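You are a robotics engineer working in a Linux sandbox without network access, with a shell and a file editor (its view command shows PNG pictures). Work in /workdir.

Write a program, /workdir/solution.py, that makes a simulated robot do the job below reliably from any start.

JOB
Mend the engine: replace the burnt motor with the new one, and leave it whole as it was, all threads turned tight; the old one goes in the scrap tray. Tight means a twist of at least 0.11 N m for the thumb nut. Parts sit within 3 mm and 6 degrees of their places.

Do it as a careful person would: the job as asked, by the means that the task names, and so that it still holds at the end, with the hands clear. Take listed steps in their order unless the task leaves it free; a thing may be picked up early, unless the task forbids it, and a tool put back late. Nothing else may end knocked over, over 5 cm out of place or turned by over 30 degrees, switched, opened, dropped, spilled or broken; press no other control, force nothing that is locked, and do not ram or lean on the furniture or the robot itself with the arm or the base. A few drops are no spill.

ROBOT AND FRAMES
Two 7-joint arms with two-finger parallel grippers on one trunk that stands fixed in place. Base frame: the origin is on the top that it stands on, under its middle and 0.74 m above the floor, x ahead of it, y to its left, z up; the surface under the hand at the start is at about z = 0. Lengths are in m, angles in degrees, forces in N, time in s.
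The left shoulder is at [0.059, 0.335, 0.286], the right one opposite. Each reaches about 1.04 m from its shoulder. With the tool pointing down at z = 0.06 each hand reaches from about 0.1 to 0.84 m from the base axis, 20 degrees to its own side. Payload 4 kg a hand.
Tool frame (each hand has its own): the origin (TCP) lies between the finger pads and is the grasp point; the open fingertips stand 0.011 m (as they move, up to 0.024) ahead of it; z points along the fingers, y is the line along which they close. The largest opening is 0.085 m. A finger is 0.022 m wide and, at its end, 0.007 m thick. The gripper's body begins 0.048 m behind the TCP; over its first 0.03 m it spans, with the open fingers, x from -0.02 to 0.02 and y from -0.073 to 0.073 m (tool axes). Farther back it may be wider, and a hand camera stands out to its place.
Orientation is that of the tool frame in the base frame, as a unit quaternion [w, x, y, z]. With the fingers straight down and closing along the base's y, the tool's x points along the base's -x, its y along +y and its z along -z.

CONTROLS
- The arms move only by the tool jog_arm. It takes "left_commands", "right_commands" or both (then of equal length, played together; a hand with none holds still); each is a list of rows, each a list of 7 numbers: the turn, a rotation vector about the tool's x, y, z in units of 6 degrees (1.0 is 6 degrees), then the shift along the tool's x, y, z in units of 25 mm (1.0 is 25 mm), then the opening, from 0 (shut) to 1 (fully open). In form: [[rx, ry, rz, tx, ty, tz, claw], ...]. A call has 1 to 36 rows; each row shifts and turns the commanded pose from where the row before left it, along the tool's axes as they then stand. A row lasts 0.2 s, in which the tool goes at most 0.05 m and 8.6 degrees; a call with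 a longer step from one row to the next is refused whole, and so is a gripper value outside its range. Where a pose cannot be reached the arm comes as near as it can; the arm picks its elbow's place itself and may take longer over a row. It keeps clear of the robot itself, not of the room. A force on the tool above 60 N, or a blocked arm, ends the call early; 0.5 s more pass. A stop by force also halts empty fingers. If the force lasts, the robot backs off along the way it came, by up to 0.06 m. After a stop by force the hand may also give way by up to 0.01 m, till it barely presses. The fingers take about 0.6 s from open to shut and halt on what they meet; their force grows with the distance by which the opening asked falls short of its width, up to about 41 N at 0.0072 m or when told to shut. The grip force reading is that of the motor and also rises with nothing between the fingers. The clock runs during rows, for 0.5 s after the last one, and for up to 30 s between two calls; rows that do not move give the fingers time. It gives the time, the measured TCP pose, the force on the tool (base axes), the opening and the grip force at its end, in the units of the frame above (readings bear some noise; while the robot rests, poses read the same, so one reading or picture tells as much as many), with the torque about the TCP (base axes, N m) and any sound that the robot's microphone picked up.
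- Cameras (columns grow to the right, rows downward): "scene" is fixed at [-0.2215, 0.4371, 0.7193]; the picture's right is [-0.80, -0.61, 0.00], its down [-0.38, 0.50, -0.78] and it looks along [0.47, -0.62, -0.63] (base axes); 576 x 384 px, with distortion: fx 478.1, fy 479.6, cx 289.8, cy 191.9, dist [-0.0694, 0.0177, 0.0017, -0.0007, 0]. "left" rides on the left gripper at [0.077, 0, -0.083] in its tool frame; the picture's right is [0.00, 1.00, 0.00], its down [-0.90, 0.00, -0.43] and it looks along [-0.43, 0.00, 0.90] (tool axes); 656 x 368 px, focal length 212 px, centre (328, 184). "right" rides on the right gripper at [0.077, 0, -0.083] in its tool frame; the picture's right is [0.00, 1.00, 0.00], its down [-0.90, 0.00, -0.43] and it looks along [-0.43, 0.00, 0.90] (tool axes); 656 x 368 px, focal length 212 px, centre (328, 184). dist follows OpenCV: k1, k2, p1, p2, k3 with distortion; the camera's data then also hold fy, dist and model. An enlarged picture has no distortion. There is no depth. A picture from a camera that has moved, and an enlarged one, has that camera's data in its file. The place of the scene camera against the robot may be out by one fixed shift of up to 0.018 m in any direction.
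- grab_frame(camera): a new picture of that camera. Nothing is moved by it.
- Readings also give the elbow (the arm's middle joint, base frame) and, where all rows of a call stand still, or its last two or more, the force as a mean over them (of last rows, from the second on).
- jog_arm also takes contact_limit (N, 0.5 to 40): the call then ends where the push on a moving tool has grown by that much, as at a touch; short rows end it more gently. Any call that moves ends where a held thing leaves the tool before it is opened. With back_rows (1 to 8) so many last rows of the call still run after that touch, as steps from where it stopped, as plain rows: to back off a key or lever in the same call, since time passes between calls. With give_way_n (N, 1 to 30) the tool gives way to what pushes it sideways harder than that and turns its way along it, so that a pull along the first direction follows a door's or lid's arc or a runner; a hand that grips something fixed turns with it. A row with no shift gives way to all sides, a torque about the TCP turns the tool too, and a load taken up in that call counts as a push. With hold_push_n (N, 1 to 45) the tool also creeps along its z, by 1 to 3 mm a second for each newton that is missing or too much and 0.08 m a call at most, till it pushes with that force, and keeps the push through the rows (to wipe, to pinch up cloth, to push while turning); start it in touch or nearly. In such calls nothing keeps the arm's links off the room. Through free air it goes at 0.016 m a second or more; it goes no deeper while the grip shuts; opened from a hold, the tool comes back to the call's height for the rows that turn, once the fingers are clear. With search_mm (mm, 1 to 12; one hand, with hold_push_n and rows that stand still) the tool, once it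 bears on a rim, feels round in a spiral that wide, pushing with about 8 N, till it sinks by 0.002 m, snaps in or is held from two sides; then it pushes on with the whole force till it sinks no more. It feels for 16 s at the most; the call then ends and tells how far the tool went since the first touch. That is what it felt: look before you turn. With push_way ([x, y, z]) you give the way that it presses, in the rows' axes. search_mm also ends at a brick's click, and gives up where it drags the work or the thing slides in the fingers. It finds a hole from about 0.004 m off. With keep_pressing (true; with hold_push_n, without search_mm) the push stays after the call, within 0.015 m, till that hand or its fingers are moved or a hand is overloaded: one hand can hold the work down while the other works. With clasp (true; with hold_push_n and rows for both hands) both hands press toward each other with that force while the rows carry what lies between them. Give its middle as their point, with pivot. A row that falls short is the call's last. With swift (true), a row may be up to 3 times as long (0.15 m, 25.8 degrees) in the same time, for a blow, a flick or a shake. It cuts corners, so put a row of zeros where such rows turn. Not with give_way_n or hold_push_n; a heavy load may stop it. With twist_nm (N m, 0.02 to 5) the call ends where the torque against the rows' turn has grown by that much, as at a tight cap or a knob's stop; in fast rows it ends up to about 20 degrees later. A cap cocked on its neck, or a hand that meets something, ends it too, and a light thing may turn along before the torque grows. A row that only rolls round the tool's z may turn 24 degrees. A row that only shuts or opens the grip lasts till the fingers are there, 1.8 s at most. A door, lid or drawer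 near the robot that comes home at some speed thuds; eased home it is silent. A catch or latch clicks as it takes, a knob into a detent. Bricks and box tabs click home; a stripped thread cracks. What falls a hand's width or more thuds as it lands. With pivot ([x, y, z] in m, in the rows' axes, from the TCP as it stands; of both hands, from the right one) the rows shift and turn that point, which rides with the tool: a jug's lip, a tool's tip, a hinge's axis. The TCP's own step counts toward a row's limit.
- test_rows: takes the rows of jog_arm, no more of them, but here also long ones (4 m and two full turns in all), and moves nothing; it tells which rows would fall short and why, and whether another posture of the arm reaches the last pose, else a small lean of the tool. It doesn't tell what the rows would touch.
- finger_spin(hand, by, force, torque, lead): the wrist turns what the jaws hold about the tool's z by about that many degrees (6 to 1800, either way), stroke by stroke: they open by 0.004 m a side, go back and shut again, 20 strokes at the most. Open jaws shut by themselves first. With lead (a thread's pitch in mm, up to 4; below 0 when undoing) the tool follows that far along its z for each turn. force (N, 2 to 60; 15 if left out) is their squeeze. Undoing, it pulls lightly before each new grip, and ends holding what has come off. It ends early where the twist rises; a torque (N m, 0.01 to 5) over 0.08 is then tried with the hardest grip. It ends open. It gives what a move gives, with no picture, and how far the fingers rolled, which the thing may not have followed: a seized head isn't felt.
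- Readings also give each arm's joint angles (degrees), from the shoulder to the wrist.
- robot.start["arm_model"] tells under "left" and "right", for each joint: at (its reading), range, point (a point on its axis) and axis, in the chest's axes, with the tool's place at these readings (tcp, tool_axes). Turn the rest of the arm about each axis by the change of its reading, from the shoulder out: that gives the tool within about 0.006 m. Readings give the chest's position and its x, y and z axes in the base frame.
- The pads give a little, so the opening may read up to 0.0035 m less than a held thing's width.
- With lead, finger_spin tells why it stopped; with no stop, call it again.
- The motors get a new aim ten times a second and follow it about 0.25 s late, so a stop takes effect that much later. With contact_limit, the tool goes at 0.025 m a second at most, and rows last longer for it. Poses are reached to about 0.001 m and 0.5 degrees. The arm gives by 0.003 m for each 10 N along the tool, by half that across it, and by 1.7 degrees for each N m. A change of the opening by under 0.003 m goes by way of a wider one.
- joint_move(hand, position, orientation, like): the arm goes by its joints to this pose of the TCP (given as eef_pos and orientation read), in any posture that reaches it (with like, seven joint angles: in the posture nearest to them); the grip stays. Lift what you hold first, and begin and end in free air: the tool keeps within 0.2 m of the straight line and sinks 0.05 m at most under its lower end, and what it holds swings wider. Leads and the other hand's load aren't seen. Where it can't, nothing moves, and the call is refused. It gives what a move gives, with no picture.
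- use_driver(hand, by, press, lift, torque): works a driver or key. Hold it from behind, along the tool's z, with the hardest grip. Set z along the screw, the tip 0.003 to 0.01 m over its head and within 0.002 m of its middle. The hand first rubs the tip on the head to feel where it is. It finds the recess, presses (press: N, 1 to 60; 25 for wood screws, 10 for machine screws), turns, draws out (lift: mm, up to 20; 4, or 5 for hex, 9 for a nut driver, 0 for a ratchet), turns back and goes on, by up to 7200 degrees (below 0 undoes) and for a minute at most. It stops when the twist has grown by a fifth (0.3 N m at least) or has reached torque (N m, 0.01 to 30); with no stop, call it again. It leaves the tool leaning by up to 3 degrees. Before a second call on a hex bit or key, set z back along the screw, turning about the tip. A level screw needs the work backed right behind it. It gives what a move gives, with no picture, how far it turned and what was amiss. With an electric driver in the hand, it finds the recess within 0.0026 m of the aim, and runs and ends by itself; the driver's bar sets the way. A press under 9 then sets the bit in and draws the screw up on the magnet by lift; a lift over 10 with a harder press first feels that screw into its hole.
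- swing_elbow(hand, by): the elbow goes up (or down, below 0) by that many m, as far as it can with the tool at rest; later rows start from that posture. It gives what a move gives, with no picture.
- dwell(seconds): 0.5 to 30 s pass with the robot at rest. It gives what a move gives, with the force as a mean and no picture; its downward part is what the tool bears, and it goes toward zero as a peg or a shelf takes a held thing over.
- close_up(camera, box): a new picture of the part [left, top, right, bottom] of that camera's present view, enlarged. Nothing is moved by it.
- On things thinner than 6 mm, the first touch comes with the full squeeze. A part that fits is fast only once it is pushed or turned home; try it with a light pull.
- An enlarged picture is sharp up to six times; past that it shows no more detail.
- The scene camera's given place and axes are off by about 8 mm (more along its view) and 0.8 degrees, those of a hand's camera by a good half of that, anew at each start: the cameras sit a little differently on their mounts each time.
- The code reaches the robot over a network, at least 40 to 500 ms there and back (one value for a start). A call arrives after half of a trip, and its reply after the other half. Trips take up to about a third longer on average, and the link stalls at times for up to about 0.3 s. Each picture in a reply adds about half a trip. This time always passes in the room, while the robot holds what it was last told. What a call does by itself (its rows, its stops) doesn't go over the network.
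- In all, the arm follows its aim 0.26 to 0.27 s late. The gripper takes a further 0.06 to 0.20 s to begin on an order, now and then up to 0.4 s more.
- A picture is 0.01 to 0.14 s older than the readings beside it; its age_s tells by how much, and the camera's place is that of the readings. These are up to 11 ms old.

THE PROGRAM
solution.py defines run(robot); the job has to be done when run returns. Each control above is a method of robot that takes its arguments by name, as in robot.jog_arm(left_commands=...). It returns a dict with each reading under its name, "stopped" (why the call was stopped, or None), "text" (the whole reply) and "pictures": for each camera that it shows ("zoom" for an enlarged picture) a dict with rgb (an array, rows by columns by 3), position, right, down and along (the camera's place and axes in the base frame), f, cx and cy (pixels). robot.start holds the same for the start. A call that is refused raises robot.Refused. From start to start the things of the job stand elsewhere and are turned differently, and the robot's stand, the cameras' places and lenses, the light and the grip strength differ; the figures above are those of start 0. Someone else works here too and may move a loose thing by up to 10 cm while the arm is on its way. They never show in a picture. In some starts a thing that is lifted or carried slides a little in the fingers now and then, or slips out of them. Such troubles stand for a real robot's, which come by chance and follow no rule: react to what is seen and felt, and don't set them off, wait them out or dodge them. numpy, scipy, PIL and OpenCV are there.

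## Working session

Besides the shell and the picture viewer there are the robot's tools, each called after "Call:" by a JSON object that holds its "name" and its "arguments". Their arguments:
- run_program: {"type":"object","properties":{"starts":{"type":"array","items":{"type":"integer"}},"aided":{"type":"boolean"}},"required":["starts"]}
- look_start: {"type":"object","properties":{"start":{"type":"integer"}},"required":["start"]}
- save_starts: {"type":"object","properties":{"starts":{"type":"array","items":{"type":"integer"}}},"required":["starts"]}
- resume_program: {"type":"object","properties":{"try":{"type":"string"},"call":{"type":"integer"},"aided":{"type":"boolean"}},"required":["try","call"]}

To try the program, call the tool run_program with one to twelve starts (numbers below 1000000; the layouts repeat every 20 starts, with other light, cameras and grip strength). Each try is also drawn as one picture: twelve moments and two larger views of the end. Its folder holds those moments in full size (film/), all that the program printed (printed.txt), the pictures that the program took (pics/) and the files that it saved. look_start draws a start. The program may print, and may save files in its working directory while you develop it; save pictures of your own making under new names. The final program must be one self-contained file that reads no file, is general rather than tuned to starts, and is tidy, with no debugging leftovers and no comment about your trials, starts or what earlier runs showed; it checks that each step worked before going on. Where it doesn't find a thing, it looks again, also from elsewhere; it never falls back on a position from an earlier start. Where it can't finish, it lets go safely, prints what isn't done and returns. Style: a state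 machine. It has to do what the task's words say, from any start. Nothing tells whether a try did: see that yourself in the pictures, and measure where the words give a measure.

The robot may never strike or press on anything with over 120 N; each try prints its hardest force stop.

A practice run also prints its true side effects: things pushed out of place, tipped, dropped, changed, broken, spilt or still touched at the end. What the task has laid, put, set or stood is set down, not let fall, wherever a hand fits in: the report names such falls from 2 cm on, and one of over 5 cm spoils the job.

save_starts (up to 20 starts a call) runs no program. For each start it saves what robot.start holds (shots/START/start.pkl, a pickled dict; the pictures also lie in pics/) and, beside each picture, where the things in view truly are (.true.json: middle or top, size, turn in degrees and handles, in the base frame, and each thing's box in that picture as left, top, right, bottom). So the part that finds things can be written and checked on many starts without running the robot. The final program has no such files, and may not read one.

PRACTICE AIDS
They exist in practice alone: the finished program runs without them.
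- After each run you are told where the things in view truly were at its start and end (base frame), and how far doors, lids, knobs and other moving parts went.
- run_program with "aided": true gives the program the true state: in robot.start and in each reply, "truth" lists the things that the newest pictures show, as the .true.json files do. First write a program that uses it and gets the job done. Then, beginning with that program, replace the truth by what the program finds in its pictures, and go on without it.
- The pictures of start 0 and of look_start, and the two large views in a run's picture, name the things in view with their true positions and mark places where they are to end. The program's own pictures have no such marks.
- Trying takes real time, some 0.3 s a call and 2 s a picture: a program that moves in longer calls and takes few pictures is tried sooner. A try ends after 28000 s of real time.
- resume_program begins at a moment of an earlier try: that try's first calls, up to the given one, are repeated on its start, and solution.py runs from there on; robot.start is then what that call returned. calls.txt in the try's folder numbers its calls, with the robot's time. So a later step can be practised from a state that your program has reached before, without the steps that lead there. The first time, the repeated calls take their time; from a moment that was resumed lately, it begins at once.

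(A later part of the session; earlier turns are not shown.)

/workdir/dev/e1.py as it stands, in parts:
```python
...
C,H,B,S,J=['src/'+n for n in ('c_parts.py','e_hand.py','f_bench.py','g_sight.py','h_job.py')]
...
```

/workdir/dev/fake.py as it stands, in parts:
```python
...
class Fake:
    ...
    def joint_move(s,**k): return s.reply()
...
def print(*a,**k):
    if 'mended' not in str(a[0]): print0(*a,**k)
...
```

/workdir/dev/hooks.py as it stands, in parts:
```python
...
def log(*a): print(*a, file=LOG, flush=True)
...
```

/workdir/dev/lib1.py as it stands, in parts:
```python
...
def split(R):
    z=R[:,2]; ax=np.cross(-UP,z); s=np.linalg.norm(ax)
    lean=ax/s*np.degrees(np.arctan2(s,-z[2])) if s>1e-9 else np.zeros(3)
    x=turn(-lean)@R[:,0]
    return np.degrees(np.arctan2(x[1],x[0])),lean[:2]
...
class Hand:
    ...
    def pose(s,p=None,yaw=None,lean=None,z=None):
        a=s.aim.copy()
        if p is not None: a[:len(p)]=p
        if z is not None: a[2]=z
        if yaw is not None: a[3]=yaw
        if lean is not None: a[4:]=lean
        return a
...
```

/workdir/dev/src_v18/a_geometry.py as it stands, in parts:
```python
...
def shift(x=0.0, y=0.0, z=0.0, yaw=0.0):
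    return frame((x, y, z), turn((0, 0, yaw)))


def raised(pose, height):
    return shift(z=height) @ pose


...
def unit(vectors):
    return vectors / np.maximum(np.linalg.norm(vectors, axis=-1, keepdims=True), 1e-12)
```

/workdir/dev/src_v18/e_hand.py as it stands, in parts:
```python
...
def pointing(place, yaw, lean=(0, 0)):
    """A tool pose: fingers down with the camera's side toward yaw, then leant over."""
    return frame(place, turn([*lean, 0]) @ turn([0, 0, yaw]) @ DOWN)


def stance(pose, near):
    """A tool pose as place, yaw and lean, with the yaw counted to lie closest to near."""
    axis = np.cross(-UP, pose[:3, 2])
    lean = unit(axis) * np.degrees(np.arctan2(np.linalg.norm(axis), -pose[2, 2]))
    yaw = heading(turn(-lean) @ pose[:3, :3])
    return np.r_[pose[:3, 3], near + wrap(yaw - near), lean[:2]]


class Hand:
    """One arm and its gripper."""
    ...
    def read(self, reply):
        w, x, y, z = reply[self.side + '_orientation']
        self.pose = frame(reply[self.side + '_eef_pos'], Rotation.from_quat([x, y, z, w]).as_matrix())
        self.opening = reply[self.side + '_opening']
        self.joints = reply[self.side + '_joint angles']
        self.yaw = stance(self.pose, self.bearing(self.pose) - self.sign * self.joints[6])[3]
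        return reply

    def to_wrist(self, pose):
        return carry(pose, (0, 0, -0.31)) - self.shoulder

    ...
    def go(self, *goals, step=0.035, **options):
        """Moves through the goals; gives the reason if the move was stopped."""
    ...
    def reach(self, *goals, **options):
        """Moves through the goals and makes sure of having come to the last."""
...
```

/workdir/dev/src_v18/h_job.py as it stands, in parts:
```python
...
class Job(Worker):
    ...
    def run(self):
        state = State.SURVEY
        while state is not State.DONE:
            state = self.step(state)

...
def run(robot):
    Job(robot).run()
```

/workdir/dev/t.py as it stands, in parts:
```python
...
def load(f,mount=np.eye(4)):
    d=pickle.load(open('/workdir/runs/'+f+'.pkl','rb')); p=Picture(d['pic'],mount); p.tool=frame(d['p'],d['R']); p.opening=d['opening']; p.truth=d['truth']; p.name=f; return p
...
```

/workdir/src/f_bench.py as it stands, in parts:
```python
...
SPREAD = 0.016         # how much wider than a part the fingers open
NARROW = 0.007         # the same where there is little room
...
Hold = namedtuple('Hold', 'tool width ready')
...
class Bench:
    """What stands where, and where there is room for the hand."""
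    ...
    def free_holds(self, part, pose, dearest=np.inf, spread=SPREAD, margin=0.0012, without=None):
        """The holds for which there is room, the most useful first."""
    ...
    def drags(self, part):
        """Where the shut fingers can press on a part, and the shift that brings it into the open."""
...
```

View /workdir/dev/m1.png

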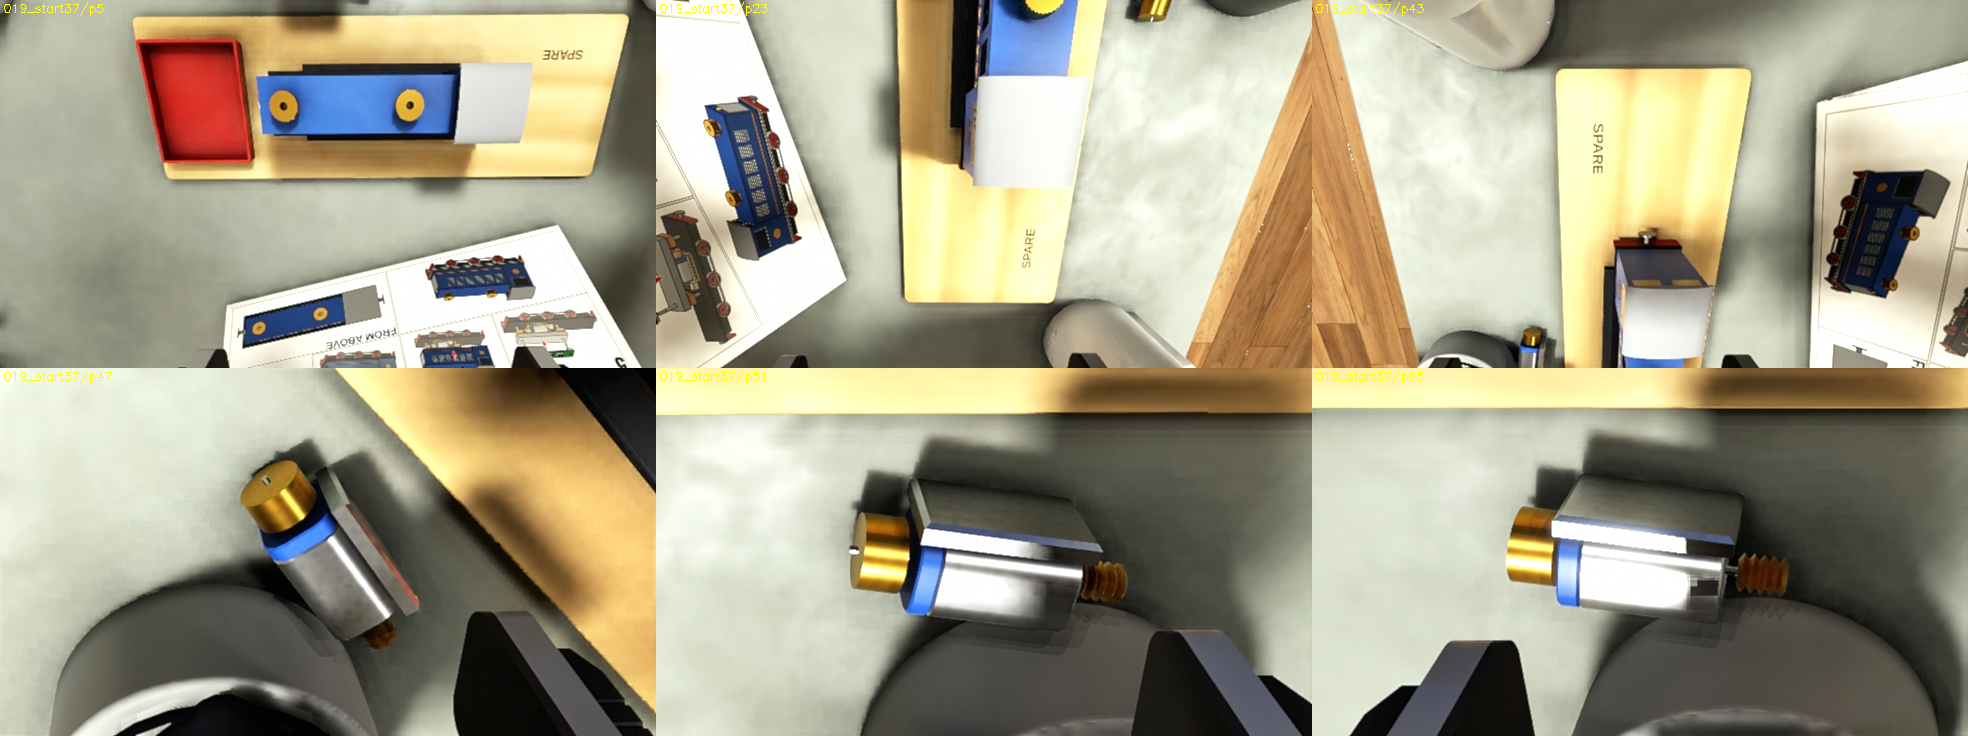

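```bash
cd /workdir && cat > dev/snap.py <<'E'
import glob,pickle,sys,time
exec(''.join(open(f).read() for f in sorted(glob.glob('/workdir/src/*.py'))))
np.set_printoptions(precision=3,suppress=True,linewidth=200)
class R0:
    def __init__(s,n): s.start=pickle.load(open(f'/workdir/shots/{n%20}/start.pkl','rb'))
def bench_of(run,n):
    s=pickle.load(open(f'/workdir/runs/{run}/s{n}.pkl','rb')); b=Bench(Hand(R0(int(run.split('start')[1])),'left'))
    for t in b.things:
        t.__dict__.update(s['things'][t.name])
        if t.name==s['held']: b.held,b.hold=t,Hold(*s['hold'])
    return b
E
python3 - <<'E'
exec(open('/workdir/dev/snap.py').read())
b=bench_of('019_start37',51); m=b.motor
def rep(tag):
    for sp,mg in ((SPREAD,.0012),(NARROW,.0005),(NARROW,-.004)):
        t=time.time(); H=list(b.free_holds(m,m.pose,spread=sp,margin=mg)); print(tag,sp,mg,len(H),round(time.time()-t,1),[(h.width,stance(m.pose@h.tool,0)[3:].round()) for h in H[:3]])
    print(len(list(b.drags(m))))
rep('on')
for p in b.stack[1:]: p.pose=shift(0.5,0.5)
b.burnt.pose=shift(0.5,0.5)
rep('off')
E
grep -n "HOLD\|^PICK new" runs/014_start17/log.txt | head -30; grep -A8 "^PICK new" runs/014_start17/log.txt | head -30 | cut -c1-200
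```

```text
on 0.016 0.0012 0 1.8 []
on 0.007 0.0005 0 1.8 []
on 0.007 -0.004 0 1.8 []
0
off 0.016 0.0012 14 1.7 [(0.064, array([-9.,  2., 14.])), (0.064, array([-9.,  3., 19.])), (0.064, array([-9.,  3., 19.]))]
off 0.007 0.0005 18 1.7 [(0.064, array([-9.,  2., 14.])), (0.064, array([-9.,  2., 14.])), (0.064, array([-9.,  3., 19.]))]
off 0.007 -0.004 49 2.0 [(0.064, array([-9.,  2., 14.])), (0.064, array([-9.,  2., 14.])), (0.064, array([-9.,  2., 14.]))]
0
720:  HOLD 0.042 True [-31.    0.   60.4] [ 0.  0. -0.]
1103:  HOLD 0.03 True [ 0.1  0.  25.9] [ 0.  0. -0.]
1122:  HOLD 0.034 True [ 0.4  0.  25.4] [ 0.  0. -0.]
1142:  HOLD 0.024 True [-0.5  0.  31.5] [ 0.  0. -0.]
1162:  HOLD 0.024 True [ 0.1  0.  32.1] [ 0.  0. -0.]
1192:PICK new motor #1170 t 617.3
1199:  HOLD 0.064 False [ -1.  -13.6  10.2] [-90. 110.   0.]
1212:PICK new motor #1187 t 646.0
1219:  HOLD 0.064 False [-1.  -9.7 23.5] [90. 50. -0.]
1231:PICK new motor #1203 t 675.4
1239:  HOLD 0.024 True [ 0.1  0.  32.3] [ 0.  0. -0.]
1263:  HOLD 0.024 True [-0.3  0.  31.3] [ 0.  0. -0.]
1288:  HOLD 0.034 True [ 0.3  0.  25.2] [ 0.  0. -0.]
1313:  HOLD 0.03 True [ 0.5  0.  25.3] [ 0.  0. -0.]
1339:  HOLD 0.042 True [-31.4   0.   60. ] [ 0.  0. -0.]
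1362:  HOLD 0.022 True [ 0.1  0.  25.9] [ 0.  0. -0.]
1431:  HOLD 0.022 True [-0.1  0.  26.5] [ 0.  0. -0.]
PICK new motor #1170 t 617.3
    #1172 621.3 l 10r w80  at [ 99.6  16.4 104.4] [-10.1   3.6  19.5] f[0.4, 0.7, 0.0] tz0.03 o80.1 q7 -56.8 
  FIT confirm new motor pics [1173] n 328 marks [0.47, 0.47, 0.32] [69.  22.  11.8] yaw 80.4 tilt 90.4 | ERR [-1.   0.  -0.2] true yaw 81.0 tilt 90 cpu 0.3
    #1174 625.9 l 17r w80 {'contact_limit': 6} at [71.4 21.8 23.7] [-9.5  3.5 19.6] f[0.0, 1.0, 0.0] tz0.05 o80.1 q7 -58.6 
    #1175 627.5 l 1r w80  at [71.6 21.9 25.3] [-9.7  3.1 18.9] f[0.0, 0.2, 0.7] tz0.01 o80.1 q7 -58.9 
    #1176 629.3 l 1r w0  at [71.6 21.5 25.4] [-9.5  3.  18.9] f[0.2, -0.1, -0.1] tz0.01 o64.2 q7 -58.8 
    #1177 630.6 l 27r w0 {'contact_limit': 7} at [71.7 21.4 33.8] [-9.5  3.  18.9] f[0.0, -0.2, -0.8] tz0.0 o64.2 q7 -58.9 
  HOLD 0.064 False [ -1.  -13.6  10.2] [-90. 110.   0.]
LAY_ASIDE new motor #1177 t 630.6
--
PICK new motor #1187 t 646.0
    #1189 653.6 l 32r w80  at [330.6 563.3  85. ] [-269.9  -40.6    0.1] f[-0.8, 0.3, -0.3] tz0.0 o80.3 q7 -13.8 
  FIT confirm new motor pics [1190] n 328 marks [0.62, 0.61, 0.61] [329.6 497.9  11.9] yaw 1.3 tilt 90.4 | ERR [ 0.6 -0.1 -0.1] true yaw 1.0 tilt 90 cpu 0.3
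    #1191 658.1 l 17r w80 {'contact_limit': 6} at [330.4 507.4  20.4] [-268.6  -40.2   -0.8] f[0.7, -0.1, 0.8] tz0.0 o80.3 q7 -10.4 
    #1192 658.9 l 1r w80  at [329.1 508.4  21.6] [-268.9  -40.5   -1.4] f[0.1, 0.4, 0.4] tz-0.02 o80.3 q7 -9.6 
    #1193 660.7 l 1r w0  at [329.  508.5  21.6] [-268.9  -40.5   -1.4] f[0.6, 0.3, 0.0] tz0.03 o64.1 q7 -9.6 
    #1194 661.9 l 3r w0 {'contact_limit': 7} at [328.8 508.8  35.5] [-268.9  -40.5   -1.4] f[0.9, -0.4, -1.4] tz-0.01 o64.1 q7 -10.4 
  HOLD 0.064 False [-1.  -9.7 23.5] [90. 50. -0.]
LAY_ASIDE new motor #1194 t 661.9
--
PICK new motor #1203 t 675.4
    #1205 680.4 l 19r w40  at [329.6 499.9 117. ] [-269.4    0.    -0.2] f[-0.2, -0.9, -0.9] tz-0.01 o39.8 q7 -42.0 
  FIT confirm new motor pics [1206] n 328 marks [0.62, 0.62, 0.3] [331.4 497.6  12.9] yaw 91.0 tilt 0.1 | ERR [ 0.4 -0.4 -0.1] true yaw 91.0 tilt 0 cpu 0.2
    #1207 684.9 l 17r w40 {'contact_limit': 6} at [331.6 496.9  31.2] [-269.2    0.    -0.2] f[1.6, -0.1, -0.4] tz0.0 o39.8 q7 -32.6 
    #1208 685.7 l 1r w40  at [332.  499.1  33.2] [-268.7   -0.2    0.3] f[0.1, 0.0, -0.6] tz-0.02 o39.8 q7 -33.4 
    #1209 686.5 l 1r w40  at [330.6 498.5  32. ] [-269.4    0.    -0.2] f[0.4, 0.7, -0.3] tz0.01 o39.8 q7 -32.3 
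    #1210 687.8 l 1r w0  at [330.7 498.7  32.2] [-269.4    0.    -0.2] f[0.4, 0.3, 0.0] tz0.0 o23.8 q7 -32.3 
    #1211 689.0 l 3r w0 {'contact_limit': 7} at [331.  498.7  47.6] [-269.4    0.    -0.2] f[0.1, 0.7, -0.3] tz-0.01 o23.8 q7 -33.9 
  HOLD 0.024 True [ 0.1  0.  32.3] [ 0.  0. -0.]
```

```bash
cd /workdir && python3 - <<'E'
import pickle,re,glob,numpy as np
st=pickle.load(open('shots/1/start.pkl','rb')); m=st['arm_model']['left']
for j in (m['joints'] if isinstance(m,dict) and 'joints' in m else m): print(j)
E
grep -n "^[A-Z_]* .*#[0-9]* t \|q\[" runs/019_start21/log.txt | sed -E 's/^([0-9]+):    #([0-9]+) [0-9.]+ l ([0-9]+r).* at (\[[^]]*\]) (\[[^]]*\]).* (q\[[^]]*\]).*/\2 \3 \4 \5 \6/' | awk '/^[0-9]+:/ || $2+0>9' | sed -n '48,135p' | cut -c1-130
```

```text
at
range
point
axis
slides
tcp
tool_axes
148 16r [180.4  66.  133.5] [-234.9   -0.4    0.5] q[10, 50, -90, 128, 56, 67, 104]
151 17r [180.3  66.2 133.6] [-255.3    0.3   -0.2] q[125, 40, 90, 131, -47, 60, -111]
153 16r [181.4  65.8 133.7] [-235.9    0.1   -0.2] q[11, 40, -81, 127, 50, 57, 114]
157 17r [179.6  66.7 134.5] [-255.    -0.1    0.1] q[125, 42, 93, 131, -49, 63, -108]
159 16r [180.1  67.2 135.4] [-235.5    0.1    0.4] q[10, 50, -90, 127, 56, 67, 105]
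162 17r [181.1  65.2 135.4] [-255.2   -0.4   -0.3] q[125, 43, 93, 131, -50, 63, -108]
164 16r [180.9  65.8 134.2] [-235.7   -0.1   -0.1] q[11, 44, -84, 128, 52, 60, 110]
167 17r [179.5  66.5 136.9] [-254.9    0.    -0.2] q[126, 43, 94, 131, -49, 64, -108]
169 16r [180.9  66.1 136.2] [-236.7   -0.2   -0.1] q[10, 42, -83, 128, 51, 59, 113]
172 17r [180.   65.4 138.2] [-255.1    0.1   -0.1] q[126, 41, 92, 130, -48, 62, -110]
171:LAY_ASIDE rear nut #175 t 331.8
178 27r [419.  379.4  61. ] [-89.8  -0.    0.2] q[-6, 31, 4, 121, -4, 28, 102]
181 10r [420.2 380.4  26.4] [-90.   -0.4   0.2] q[-7, 36, 2, 122, -4, 23, 102]
183 17r [419.7 379.8 111.3] [-90.   -0.4   0.2] q[-7, 24, 2, 118, -2, 38, 100]
181:PICK body #184 t 347.9
187 14r [182.4  52.2 147. ] [-89.8  -0.1  -0.1] q[45, 16, -26, 125, 10, 41, 13]
192 17r [178.7  48.3 189.3] [-89.2  -0.1  -0.1] q[43, 11, -27, 121, 6, 50, 15]
189:LAY_ASIDE body #192 t 362.0
195 20r [613.7 473.4  94.2] [-89.8   0.1   0.1] q[-9, 47, 11, 76, -10, 58, 111]
200 15r [613.8 472.4 133.7] [-89.8  -0.    0.2] q[-9, 44, 10, 73, -8, 63, 110]
199:PICK circuit board #201 t 378.1
204 19r [179.7  17.1 157. ] [-89.8   0.   -0.2] q[61, 16, -10, 120, 4, 44, 17]
206 10r [182.   20.5 112. ] [-89.3   0.1  -0.1] q[61, 22, -9, 123, 6, 36, 15]
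207:LAY_ASIDE circuit board #209 t 390.9
212 18r [517.3 481.1  60.7] [-89.8  -0.    0.2] q[-15, 40, 5, 98, -5, 42, 112]
217 17r [519.2 477.7 111.4] [-89.8  -0.    0.2] q[-15, 36, 4, 95, -3, 49, 110]
217:PICK ballast block #218 t 406.0
221 18r [182.   20.2 141.4] [-89.7  -0.1  -0.2] q[56, 18, -16, 121, 8, 41, 13]
226 11r [180.9  17.7 156.1] [-89.2   0.2   0.1] q[55, 17, -17, 119, 7, 45, 13]
225:LAY_ASIDE ballast block #226 t 419.4
229 17r [460.9 481.4  58.9] [-89.7  -0.    0.3] q[-22, 36, -2, 108, 2, 36, 109]
235 17r [463.1 479.2 111.7] [-90.    0.2  -0.1] q[-22, 30, -3, 106, 2, 43, 108]
236:PICK clamp #236 t 433.6
239 18r [181.1  19.5 132.8] [-90.    0.3  -0. ] q[52, 20, -21, 121, 11, 41, 10]
244 14r [179.8  18.8 160.5] [-88.9  -0.2  -0. ] q[50, 17, -22, 119, 9, 45, 11]
244:LAY_ASIDE clamp #244 t 448.1
247 15r [409.8 479.2  66.3] [-90.   -0.3  -0.2] q[-30, 32, -10, 118, 9, 31, 105]
250 10r [409.7 480.4  31.5] [-90.    0.    0.2] q[-29, 37, -8, 118, 11, 26, 103]
252 17r [410.  480.4 116.9] [-90.    0.    0.2] q[-32, 26, -12, 114, 8, 41, 105]
254:PICK burnt motor #253 t 462.0
256 17r [182.4  19.4 134.2] [-89.9   0.2   0. ] q[40, 23, -37, 121, 20, 42, 0]
258 12r [180.4  18.   76.1] [-88.9  -0.1  -0.2] q[47, 30, -29, 125, 28, 31, -9]
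262:SCRAP burnt motor #261 t 476.1
262 12r [180.2  19.3 148.7] [-88.9  -0.2   0.4] q[38, 21, -38, 120, 18, 45, 1]
264 10r [ 179.4 -131.3  126.4] [-89.8  -0.2  -0. ] q[54, 38, -33, 95, 25, 54, -7]
273 17r [ 182.1 -132.8  129.7] [-89.8  -0.2  -0. ] q[54, 38, -33, 94, 24, 55, -6]
275:MEASURE new motor #274 t 492.3
279:PICK new motor #282 t 496.7
285 36r [323.9 487.9 118.3] [-186.9   -0.4   -0.1] q[-12, 18, 24, 128, -13, 36, -127]
288 17r [328.7 499.6  31.3] [-180.1    0.1    0.2] q[-21, 33, 15, 131, -24, 19, -123]
287:FIT new motor #290 t 512.9
292 36r [181.7  18.  162.5] [-88.8  -0.1  -0.1] q[28, 24, -53, 118, 25, 50, -6]
294 16r [180.4  18.   81.6] [-89.2  -0.2  -0. ] q[38, 32, -41, 124, 37, 36, -17]
296:MEASURE new motor #297 t 528.7
302:PICK clamp #306 t 533.4
309 15r [410.8 481.  117.8] [-89.7  -0.1  -0.2] q[-56, 33, -46, 114, 32, 47, 81]
311 18r [408.4 477.3  37.4] [-90.3  -0.   -0.2] q[-48, 41, -35, 118, 43, 34, 72]
307:RECOVER clamp #311 t 542.9
313 17r [409.4 478.5 121.7] [-90.3   0.1  -0.2] q[-56, 32, -46, 114, 32, 46, 82]
310:FIND clamp #313 t 547.7
316:PICK clamp #325 t 562.9
330 17r [389.1 528.4  32.4] [-90.2  -0.1  -0.2] q[-55, 42, -35, 118, 43, 34, 80]
324:FIT clamp #333 t 573.5
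335 17r [179.6  16.7 158.8] [-89.5  -0.1  -0.2] q[30, 24, -50, 118, 24, 49, -5]
341 22r [179.7  18.3  89.7] [-89.   -0.2  -0.2] q[39, 31, -41, 124, 34, 36, -15]
335:MEASURE clamp #342 t 587.8
342:PICK ballast block #352 t 593.5
355 15r [463.9 478.8 112.9] [-89.8   0.4  -0.2] q[-47, 37, -40, 105, 32, 49, 81]
357 18r [462.6 479.8  24.2] [-90.    0.1   0.1] q[-42, 46, -32, 109, 40, 37, 75]
350:FIT ballast block #360 t 607.4
362 17r [181.8  20.2 155. ] [-88.8  -0.1  -0.1] q[31, 23, -49, 119, 24, 48, -5]
369 17r [179.8  19.6  99.8] [-89.4  -0.    0.2] q[37, 30, -43, 123, 33, 39, -13]
362:MEASURE ballast block #370 t 621.5
369:PICK circuit board #380 t 627.4
383 17r [521.8 479.  113. ] [-90.    0.   -0.2] q[-42, 43, -40, 94, 32, 55, 81]
386 18r [519.  481.6  27. ] [-90.5   0.2  -0. ] q[-40, 50, -35, 98, 39, 45, 76]
378:FIT circuit board #389 t 643.2
391 19r [181.   17.1 155.4] [-89.4  -0.3  -0. ] q[30, 24, -50, 119, 25, 48, -6]
397 13r [180.8  18.2 111.4] [-89.4   0.   -0.2] q[36, 28, -44, 122, 31, 40, -12]
389:MEASURE circuit board #398 t 656.4
396:PICK body #408 t 661.5
411 20r [616.2 471.4 134. ] [-90.   -0.2   0.3] q[-32, 50, -35, 71, 28, 68, 85]
413 15r [616.5 472.7  61.5] [-89.5   0.3  -0.2] q[-31, 54, -32, 76, 31, 58, 82]
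404:FIT body #416 t 675.0
418 20r [178.4  48.8 190.6] [-89.    0.1   0.1] q[-54, -30, -94, 120, -34, 63, 66]
422 27r [180.8  49.9 104.1] [-89.1  -0.1   0.1] q[-67, -37, -108, 128, -48, 50, 79]
413:MEASURE body #423 t 689.5
421:PICK rear nut #434 t 696.2
```

```bash
cd /workdir && python3 - <<'E'
import re,glob,numpy as np
for f in sorted(glob.glob('runs/019*/log.txt')):
    T=open(f).read(); Q=np.array([eval(q) for q in re.findall(r' l \d+r .*?q(\[[^]]*\])',T)])
    print(f[5:16],'min',Q.min(0),'max',Q.max(0),'JM',T.count('JOINT_MOVE'),'testfail',T.count('test_rows  '),'body',T.count("meet the robot"))
E
grep -l "swing_elbow" -r dev runs/*/calls.txt 2>/dev/null | head
```

```text
019_start20 min [ -68  -45 -116   70  -50   22 -174] max [149  60 146 140  62  88 176] JM 1 testfail 4 body 0
019_start21 min [-158  -78 -131   71  -61    7 -133] max [128  69 108 140  74 118 176] JM 0 testfail 113 body 107
019_start22 min [  -5    3  -90   39  -52   20 -153] max [121  73  78 135  63 100 155] JM 0 testfail 0 body 0
019_start24 min [ -29    3  -88   49  -48   13 -155] max [122  60  78 142  62  98 155] JM 0 testfail 0 body 0
019_start28 min [ -23    3  -88   50  -53   13 -161] max [122  60  79 142  61  98 159] JM 0 testfail 0 body 0
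019_start29 min [ -12    2  -89   40  -48   12 -154] max [121  60  77 143  63 100 158] JM 0 testfail 0 body 0
019_start30 min [ -32  -10  -88   68  -50   14 -151] max [129  56  98 141  59  86 169] JM 0 testfail 0 body 0
019_start31 min [ -50    2  -90   50  -73   13 -149] max [121  65  92 137  62  94 155] JM 0 testfail 0 body 0
019_start33 min [ -31  -10  -91   69  -59   25 -158] max [128  57  97 138  60  88 173] JM 0 testfail 0 body 0
019_start35 min [ -16   -3 -102   68  -56   25 -165] max [126  73  88 141  71  97 163] JM 0 testfail 0 body 0
019_start37 min [-164  -46 -152   84  -52   32 -161] max [ 87  66  15 142  65  96 134] JM 2 testfail 0 body 0
019_start38 min [ -68  -59 -166   68  -60   11 -154] max [139  59 131 143  61 115 176] JM 1 testfail 0 body 0
```

```bash
cd /workdir && python3 - <<'E'
import pickle
st=pickle.load(open('shots/1/start.pkl','rb')); m=st['arm_model']['left']
for k in m: print(k,m[k])
E
cat src/a_geometry.py src/b_shapes.py src/c_parts.py src/e_hand.py > solution.py; cat >> solution.py <<'E'

def run(robot):
    np.set_printoptions(precision=3,suppress=True)
    h=Hand(robot,'left'); r=Hand(robot,'right')
    r.reach(raised(r.pose,0.05),pointing((0.38,-0.5,0.38),90))
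    def tell(tag,d):
        h.read(d); e=np.array(d['left_elbow'])-h.shoulder; w=h.to_wrist(h.pose)
        print(tag,d['time_s'],stance(h.pose,0)*[1000,1000,1000,1,1,1],np.round(h.joints),'elbow',e,'side %.3f'%np.cross(unit(w*(1,1,0)),e)[2],d['stopped'],d['text'].split('\n')[-1][:200] if 'swing' in tag else '')
    for place,yaw,like in (((.187,.137,.27),70.6,[-84,-78,-38,130,-43,118,-19]),((.419,.381,.2),-90,[-150,-36,-120,117,-41,51,143]),((.18,.05,.25),-89,[-54,-30,-94,120,-34,63,66]),((.18,.066,.22),-255,[125,40,90,131,-47,60,-111]),((.18,.066,.22),-235,[10,50,-90,128,56,67,104]),((.46,.48,.2),-90,[-47,37,-40,105,32,49,81]),((-.004,.095,.2),-269.8,[-68,-10,-166,137,-5,32,176])):
        try:
            h.go(raised(h.pose,max(0,0.36-h.pose[2,3])))
            p=pointing((*place[:2],0.36),yaw); x,y,z,w=Rotation.from_matrix(p[:3,:3]).as_quat()
            tell('JM',robot.joint_move(hand='left',position=p[:3,3].tolist(),orientation=[w,x,y,z],like=like))
            h.go(pointing(place,yaw)); tell('down',robot.dwell(seconds=0.5))
            tell('swing',robot.swing_elbow(hand='left',by=0.3))
            tell('swing2',robot.swing_elbow(hand='left',by=0.3))
        except (robot.Refused,Trouble) as e: print('refused',e)
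E
```

```text
at [-41.65, 29.99, -76.27, 87.07, 29.14, 85.74, 145.02]
range [[-175.0, 175.0], [-126.0, 126.0], [-175.0, 175.0], [2.0, 145.0], [-175.0, 175.0], [-117.0, 117.0], [-175.0, 175.0]]
point [[0.06, 0.33, -0.1283], [0.0564, 0.334, 0.0], [0.1308, 0.4087, 0.1822], [0.2063, 0.4739, 0.3676], [0.3737, 0.35, 0.3552], [0.4601, 0.2893, 0.3473], [0.46, 0.2892, 0.1799]]
axis [[0.0, 0.0, -1.0], [-0.6646, 0.7472, 0.0], [0.3735, 0.3322, 0.8661], [0.471, 0.7365, -0.4856], [0.8172, -0.5716, -0.0743], [0.5732, 0.8194, 0.0001], [0.0, 0.0, -1.0]]
slides [False, False, False, False, False, False, False]
tcp [0.46, 0.2892, 0.0378]
tool_axes [[-1.0, -0.0001, 0.0], [-0.0001, 1.0, 0.0], [0.0, 0.0, -1.0]]
```

Call:
{"name": "run_program", "arguments": {"starts": [1], "aided": true}}

```text
start 1: the program ran to its end; ended at 107 s after 39 calls; force stops 0; side effects: none; picture: runs/020_start1/film.png
truly, at the start (base frame, m): new motor middle [0.289, 0.201, 0.012], turned 94.0 degrees; engine body middle [0.18, 0.052, 0.085], turned -90.0 degrees; thumb nut middle [0.18, 0.067, 0.114], turned -90.0 degrees; thumb nut middle [0.18, -0.029, 0.114], turned -90.0 degrees; scrap tray inside top [0.18, -0.13, 0.013], turned -90.0 degrees; engine leaflet middle [0.44, -0.009, 0.133], turned -91.0 degrees; engine chassis middle [0.18, 0.05, 0.062], turned -90.0 degrees; scrap tray middle [0.18, -0.13, 0.019], turned -90.0 degrees; service board middle [0.18, 0.05, 0.011], turned -90.0 degrees
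truly, at the end (base frame, m): new motor middle [0.289, 0.201, 0.012], turned 94.0 degrees; engine body middle [0.18, 0.052, 0.085], turned -90.0 degrees; thumb nut middle [0.18, 0.067, 0.114], turned -90.0 degrees; thumb nut middle [0.18, -0.029, 0.114], turned -90.0 degrees; scrap tray inside top [0.18, -0.13, 0.013], turned -90.0 degrees; engine chassis middle [0.18, 0.05, 0.062], turned -90.0 degrees; service board middle [0.18, 0.05, 0.011], turned -90.0 degrees; scrap tray middle [0.18, -0.13, 0.019], turned -90.0 degrees; blue plug middle [0.426, -0.509, 0.007], turned -90.0 degrees; blue plug middle [0.426, -0.455, 0.007], turned -90.0 degrees; purple plug middle [0.426, -0.561, 0.007], turned -90.0 degrees; blue lead middle [0.301, -0.482, 0.003]; purple plug middle [0.426, -0.615, 0.007], turned -90.0 degrees; purple lead middle [0.301, -0.588, 0.003]; green plug middle [0.426, -0.667, 0.007], turned -90.0 degrees; green lead middle [0.301, -0.694, 0.003]
52   0.048] [ 138.   11.   84.  122.  -13.   58. -152.] elbow [-0.056 -0.065  0.41 ] side -0.078 None chest axes: [[1.0, 0.0, 0.0], [0.0, 1.0, 0.0], [0.0, 0.0, 1.0]]
swing2 55.5 [179.9    65.8   219.7   105.275  -0.252   0.048] [ 129.    6.   70.  122.   -7.   56. -160.] elbow [-0.024 -0.043  0.42 ] side -0.040 None chest axes: [[1.0, 0.0, 0.0], [0.0, 1.0, 0.0], [0.0, 0.0, 1.0]]
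JM 73.6 [179.8    66.    360.    124.974   0.053   0.102] [  -4.   34. -112.   98.   31.   95.  126.] elbow [0.229 0.032 0.353] side 0.221 None 
down 76.7 [180.5    66.3   221.4   124.974  -0.207  -0.15 ] [  2.  39. -99. 118.  41.  73. 118.] elbow [0.264 0.007 0.332] side 0.243 None 
swing 79.6 [180.7    66.3   221.    124.974  -0.207  -0.15 ] [ 15.   9. -56. 119.   9.  56. 160.] elbow [ 0.059 -0.006  0.414] side 0.051 None chest axes: [[1.0, 0.0, 0.0], [0.0, 1.0, 0.0], [0.0, 0.0, 1.0]]
swing2 80.8 [180.8    66.3   220.9   124.974  -0.207  -0.15 ] [ 15.   9. -56. 119.   9.  56. 160.] elbow [ 0.061 -0.007  0.416] side 0.053 None chest axes: [[1.0, 0.0, 0.0], [0.0, 1.0, 0.0], [0.0, 0.0, 1.0]]
JM 86.7 [460.1   480.8   360.2   -89.838  -0.162  -0.   ] [-25.  16.  -5.  78.   1.  86. 109.] elbow [0.103 0.05  0.408] side 0.010 None 
down 89.9 [459.8   479.7   199.6   -90.405   0.162  -0.001] [-23.  22.  -3. 100.   2.  58. 109.] elbow [0.143 0.07  0.389] side 0.016 None 
swing 91.1 [459.8   479.6   199.5   -90.405   0.162  -0.001] [-23.  22.  -3. 100.   2.  58. 109.] elbow [0.143 0.07  0.389] side 0.016 None chest axes: [[1.0, 0.0, 0.0], [0.0, 1.0, 0.0], [0.0, 0.0, 1.0]]
swing2 92.2 [459.8   479.7   199.6   -90.405   0.162  -0.001] [-23.  22.  -3. 100.   2.  58. 109.] elbow [0.143 0.07  0.389] side 0.016 None chest axes: [[1.0, 0.0, 0.0], [0.0, 1.0, 0.0], [0.0, 0.0, 1.0]]
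JM 101.0 [ -4.1    95.    360.4    90.486  -0.082   0.243] [ -20.   13. -134.  104.    9.   85.  154.] elbow [0.08  0.043 0.411] side 0.066 None 
down 104.2 [ -4.1    95.6   200.1    89.919  -0.081  -0.243] [ -20.   -2. -120.  128.   -2.   51.  171.] elbow [-0.021  0.006  0.42 ] side -0.021 None 
swing 105.3 [ -4.     95.6   200.     89.919  -0.     -0.324] [ -20.   -2. -120.  128.   -2.   51.  171.] elbow [-0.021  0.006  0.42 ] side -0.021 None chest axes: [[1.0, 0.0, 0.0], [0.0, 1.0, 0.0], [0.0, 0.0, 1.0]]
swing2 106.5 [ -4.     95.6   200.     89.919  -0.     -0.324] [ -20.   -2. -120.  128.   -2.   51.  171.] elbow [-0.021  0.006  0.42 ] side -0.021 None chest axes: [[1.0, 0.0, 0.0], [0.0, 1.0, 0.0], [0.0, 0.0, 1.0]]
```

```bash
cd /workdir && cat runs/020_start1/printed.txt | sed 's/chest axes.*//' | cut -c1-200
```

```text
refused it found no way there; nothing moved
JM 12.6 [418.9   380.7   359.7   -90.081  -0.081  -0.081] [-139.  -15. -112.   88.  -14.   86.  117.] elbow [ 0.075 -0.088  0.407] side -0.098 None 
down 15.8 [420.    381.9   200.6   -89.838   0.162   0.   ] [-146.  -25. -118.  109.  -25.   61.  128.] elbow [ 0.14  -0.112  0.381] side -0.130 None 
swing 17.5 [420.    382.1   200.6   -89.676   0.162   0.   ] [-157.  -19. -135.  110.  -16.   57.  119.] elbow [ 0.126 -0.072  0.392] side -0.089 None 
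swing2 19.1 [420.    381.7   200.1   -89.838   0.162   0.   ] [-166.  -17. -147.  110.  -11.   56.  114.] elbow [ 0.12  -0.049  0.403] side -0.066 None 
JM 27.2 [180.1    49.8   359.8   -89.19    0.082  -0.08 ] [-35. -16. -80.  96. -15.  87.  46.] elbow [-0.105 -0.059  0.405] side -0.120 None 
down 30.1 [180.3    50.9   250.3   -88.541  -0.244   0.078] [-47. -19. -92. 113. -21.  68.  52.] elbow [-0.107 -0.096  0.394] side -0.137 None 
swing 33.1 [180.7    50.4   250.2   -88.703  -0.082   0.08 ] [ -89.   -5. -149.  114.   -3.   62.   30.] elbow [-0.017 -0.038  0.419] side -0.031 None 
swing2 34.3 [180.6    50.3   250.2   -88.703  -0.082   0.08 ] [ -89.   -5. -149.  114.   -3.   62.   30.] elbow [-0.017 -0.038  0.419] side -0.031 None 
JM 48.8 [179.9    66.2   360.    104.793   0.342  -0.119] [ 148.   26.  119.  101.  -22.   92. -133.] elbow [-0.157 -0.11   0.375] side -0.188 None 
down 51.8 [180.1    66.2   219.9   105.275  -0.182   0.139] [ 138.   28.  102.  122.  -31.   68. -128.] elbow [-0.144 -0.146  0.368] side -0.192 None 
swing 53.9 [179.7    65.6   219.5   105.275  -0.252   0.048] [ 138.   11.   84.  122.  -13.   58. -152.] elbow [-0.056 -0.065  0.41 ] side -0.078 None 
swing2 55.5 [179.9    65.8   219.7   105.275  -0.252   0.048] [ 129.    6.   70.  122.   -7.   56. -160.] elbow [-0.024 -0.043  0.42 ] side -0.040 None 
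JM 73.6 [179.8    66.    360.    124.974   0.053   0.102] [  -4.   34. -112.   98.   31.   95.  126.] elbow [0.229 0.032 0.353] side 0.221 None 
down 76.7 [180.5    66.3   221.4   124.974  -0.207  -0.15 ] [  2.  39. -99. 118.  41.  73. 118.] elbow [0.264 0.007 0.332] side 0.243 None 
swing 79.6 [180.7    66.3   221.    124.974  -0.207  -0.15 ] [ 15.   9. -56. 119.   9.  56. 160.] elbow [ 0.059 -0.006  0.414] side 0.051 None 
swing2 80.8 [180.8    66.3   220.9   124.974  -0.207  -0.15 ] [ 15.   9. -56. 119.   9.  56. 160.] elbow [ 0.061 -0.007  0.416] side 0.053 None 
JM 86.7 [460.1   480.8   360.2   -89.838  -0.162  -0.   ] [-25.  16.  -5.  78.   1.  86. 109.] elbow [0.103 0.05  0.408] side 0.010 None 
down 89.9 [459.8   479.7   199.6   -90.405   0.162  -0.001] [-23.  22.  -3. 100.   2.  58. 109.] elbow [0.143 0.07  0.389] side 0.016 None 
swing 91.1 [459.8   479.6   199.5   -90.405   0.162  -0.001] [-23.  22.  -3. 100.   2.  58. 109.] elbow [0.143 0.07  0.389] side 0.016 None 
swing2 92.2 [459.8   479.7   199.6   -90.405   0.162  -0.001] [-23.  22.  -3. 100.   2.  58. 109.] elbow [0.143 0.07  0.389] side 0.016 None 
JM 101.0 [ -4.1    95.    360.4    90.486  -0.082   0.243] [ -20.   13. -134.  104.    9.   85.  154.] elbow [0.08  0.043 0.411] side 0.066 None 
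down 104.2 [ -4.1    95.6   200.1    89.919  -0.081  -0.243] [ -20.   -2. -120.  128.   -2.   51.  171.] elbow [-0.021  0.006  0.42 ] side -0.021 None 
swing 105.3 [ -4.     95.6   200.     89.919  -0.     -0.324] [ -20.   -2. -120.  128.   -2.   51.  171.] elbow [-0.021  0.006  0.42 ] side -0.021 None 
swing2 106.5 [ -4.     95.6   200.     89.919  -0.     -0.324] [ -20.   -2. -120.  128.   -2.   51.  171.] elbow [-0.021  0.006  0.42 ] side -0.021 None 
```

```bash
cd /workdir && cat dev/leaf.py; python3 dev/leaf.py "engine leaflet" 019_start22 019_start35 019_start24 019_start31 019_start28 019_start29 | cut -c1-250; grep -h "confirm leaflet" runs/019*/log.txt | cut -c1-170
```

```text
import sys,glob,pickle,re,numpy as np
# when did the true place of a thing change, by picture number
name=sys.argv[1]
for run in sys.argv[2:]:
    fs=sorted(glob.glob(f'/workdir/runs/{run}/p*.pkl'),key=lambda f:int(re.search(r'p(\d+)\.pkl',f)[1])); prev=None; pn=0; out=[]
    for f in fs:
        n=int(re.search(r'p(\d+)\.pkl',f)[1])
        for t in pickle.load(open(f,'rb'))['truth']:
            if t['name']==name:
                c=np.array(t['centre'])*1000
                if prev is None or np.linalg.norm(c-prev)>1.5: out.append(f"{pn}-{n}:{c.round().astype(int).tolist()} y{t['yaw']} t{t['tilt']}"); prev=c
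                pn=n
    print(run,*out)
019_start22 0-5:[469, -14, 133] y-107.0 t0 30-34:[474, -14, 133] y-108.0 t0
019_start35 0-4:[407, 21, 133] y-97.0 t0 35-77:[409, 20, 133] y-98.0 t0
019_start24 0-4:[423, -104, 133] y-98.0 t0
019_start31 0-5:[420, -63, 133] y-88.0 t0
019_start28 0-5:[472, -27, 133] y-91.0 t0
019_start29 0-4:[469, -61, 133] y-102.0 t0
  FIT confirm leaflet pics [4] n 328 marks [0.69, 0.69, 0.51] [444.2   1.6 133. ] yaw -83.9 tilt 0.1 | ERR [ 2.2  4.6 -0. ] true yaw -84.0 tilt 0 cpu 0.1
  FIT confirm leaflet pics [4] n 328 marks [0.69, 0.65, 0.65] [442.8  -3.9 133.1] yaw -90.9 tilt 0.1 | ERR [2.8 5.1 0.1] true yaw -91.0 tilt 0 cpu 0.1
  FIT confirm leaflet pics [5] n 328 marks [0.74, 0.74, 0.69] [471.1 -21.  133. ] yaw -106.6 tilt 0.1 | ERR [ 2.1 -7.   0. ] true yaw -107.0 tilt 0 cpu 0.1
  FIT confirm leaflet pics [4] n 328 marks [0.68, 0.68, 0.68] [ 425.5 -101.4  133.2] yaw -98.2 tilt 0.2 | ERR [2.5 2.6 0.2] true yaw -98.0 tilt 0 cpu 0.1
  FIT confirm leaflet pics [5] n 328 marks [0.73, 0.73, 0.58] [474.8 -21.7 133.2] yaw -91.3 tilt 0.1 | ERR [2.8 5.3 0.2] true yaw -91.0 tilt 0 cpu 0.1
  FIT confirm leaflet pics [4] n 328 marks [0.7, 0.7, 0.7] [470.2 -68.7 133.1] yaw -102.3 tilt 0.1 | ERR [ 1.2 -7.7  0.1] true yaw -102.0 tilt 0 cpu 0.1
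  FIT confirm leaflet pics [6] n 328 marks [0.69, 0.69, 0.68] [449.7  40.6 133.1] yaw -87.3 tilt 0.1 | ERR [1.7 6.6 0.1] true yaw -87.0 tilt 0 cpu 0.1
  FIT confirm leaflet pics [5] n 328 marks [0.68, 0.68, 0.5] [420.2 -57.  133.1] yaw -87.5 tilt 0.3 | ERR [0.2 6.  0.1] true yaw -88.0 tilt 0 cpu 0.1
  FIT confirm leaflet pics [5] n 328 marks [0.74, 0.74, 0.54] [464.8  82.  133.2] yaw -74.1 tilt 0.1 | ERR [1.8 8.  0.2] true yaw -74.0 tilt 0 cpu 0.1
  FIT confirm leaflet pics [4] n 328 marks [0.63, 0.63, 0.62] [409.1  16.  133.2] yaw -96.5 tilt 0.1 | ERR [ 2.1 -5.   0.2] true yaw -97.0 tilt 0 cpu 0.1
  FIT confirm leaflet pics [5] n 328 marks [0.69, 0.69, 0.68] [457.4  92.  133. ] yaw -75.3 tilt 0.1 | ERR [0.4 9.  0. ] true yaw -76.0 tilt 0 cpu 0.1
  FIT confirm leaflet pics [6] n 328 marks [0.72, 0.72, 0.72] [480.  110.3 133. ] yaw -84.7 tilt 0.1 | ERR [ 2.  10.3  0. ] true yaw -85.0 tilt 0 cpu 0.1
```

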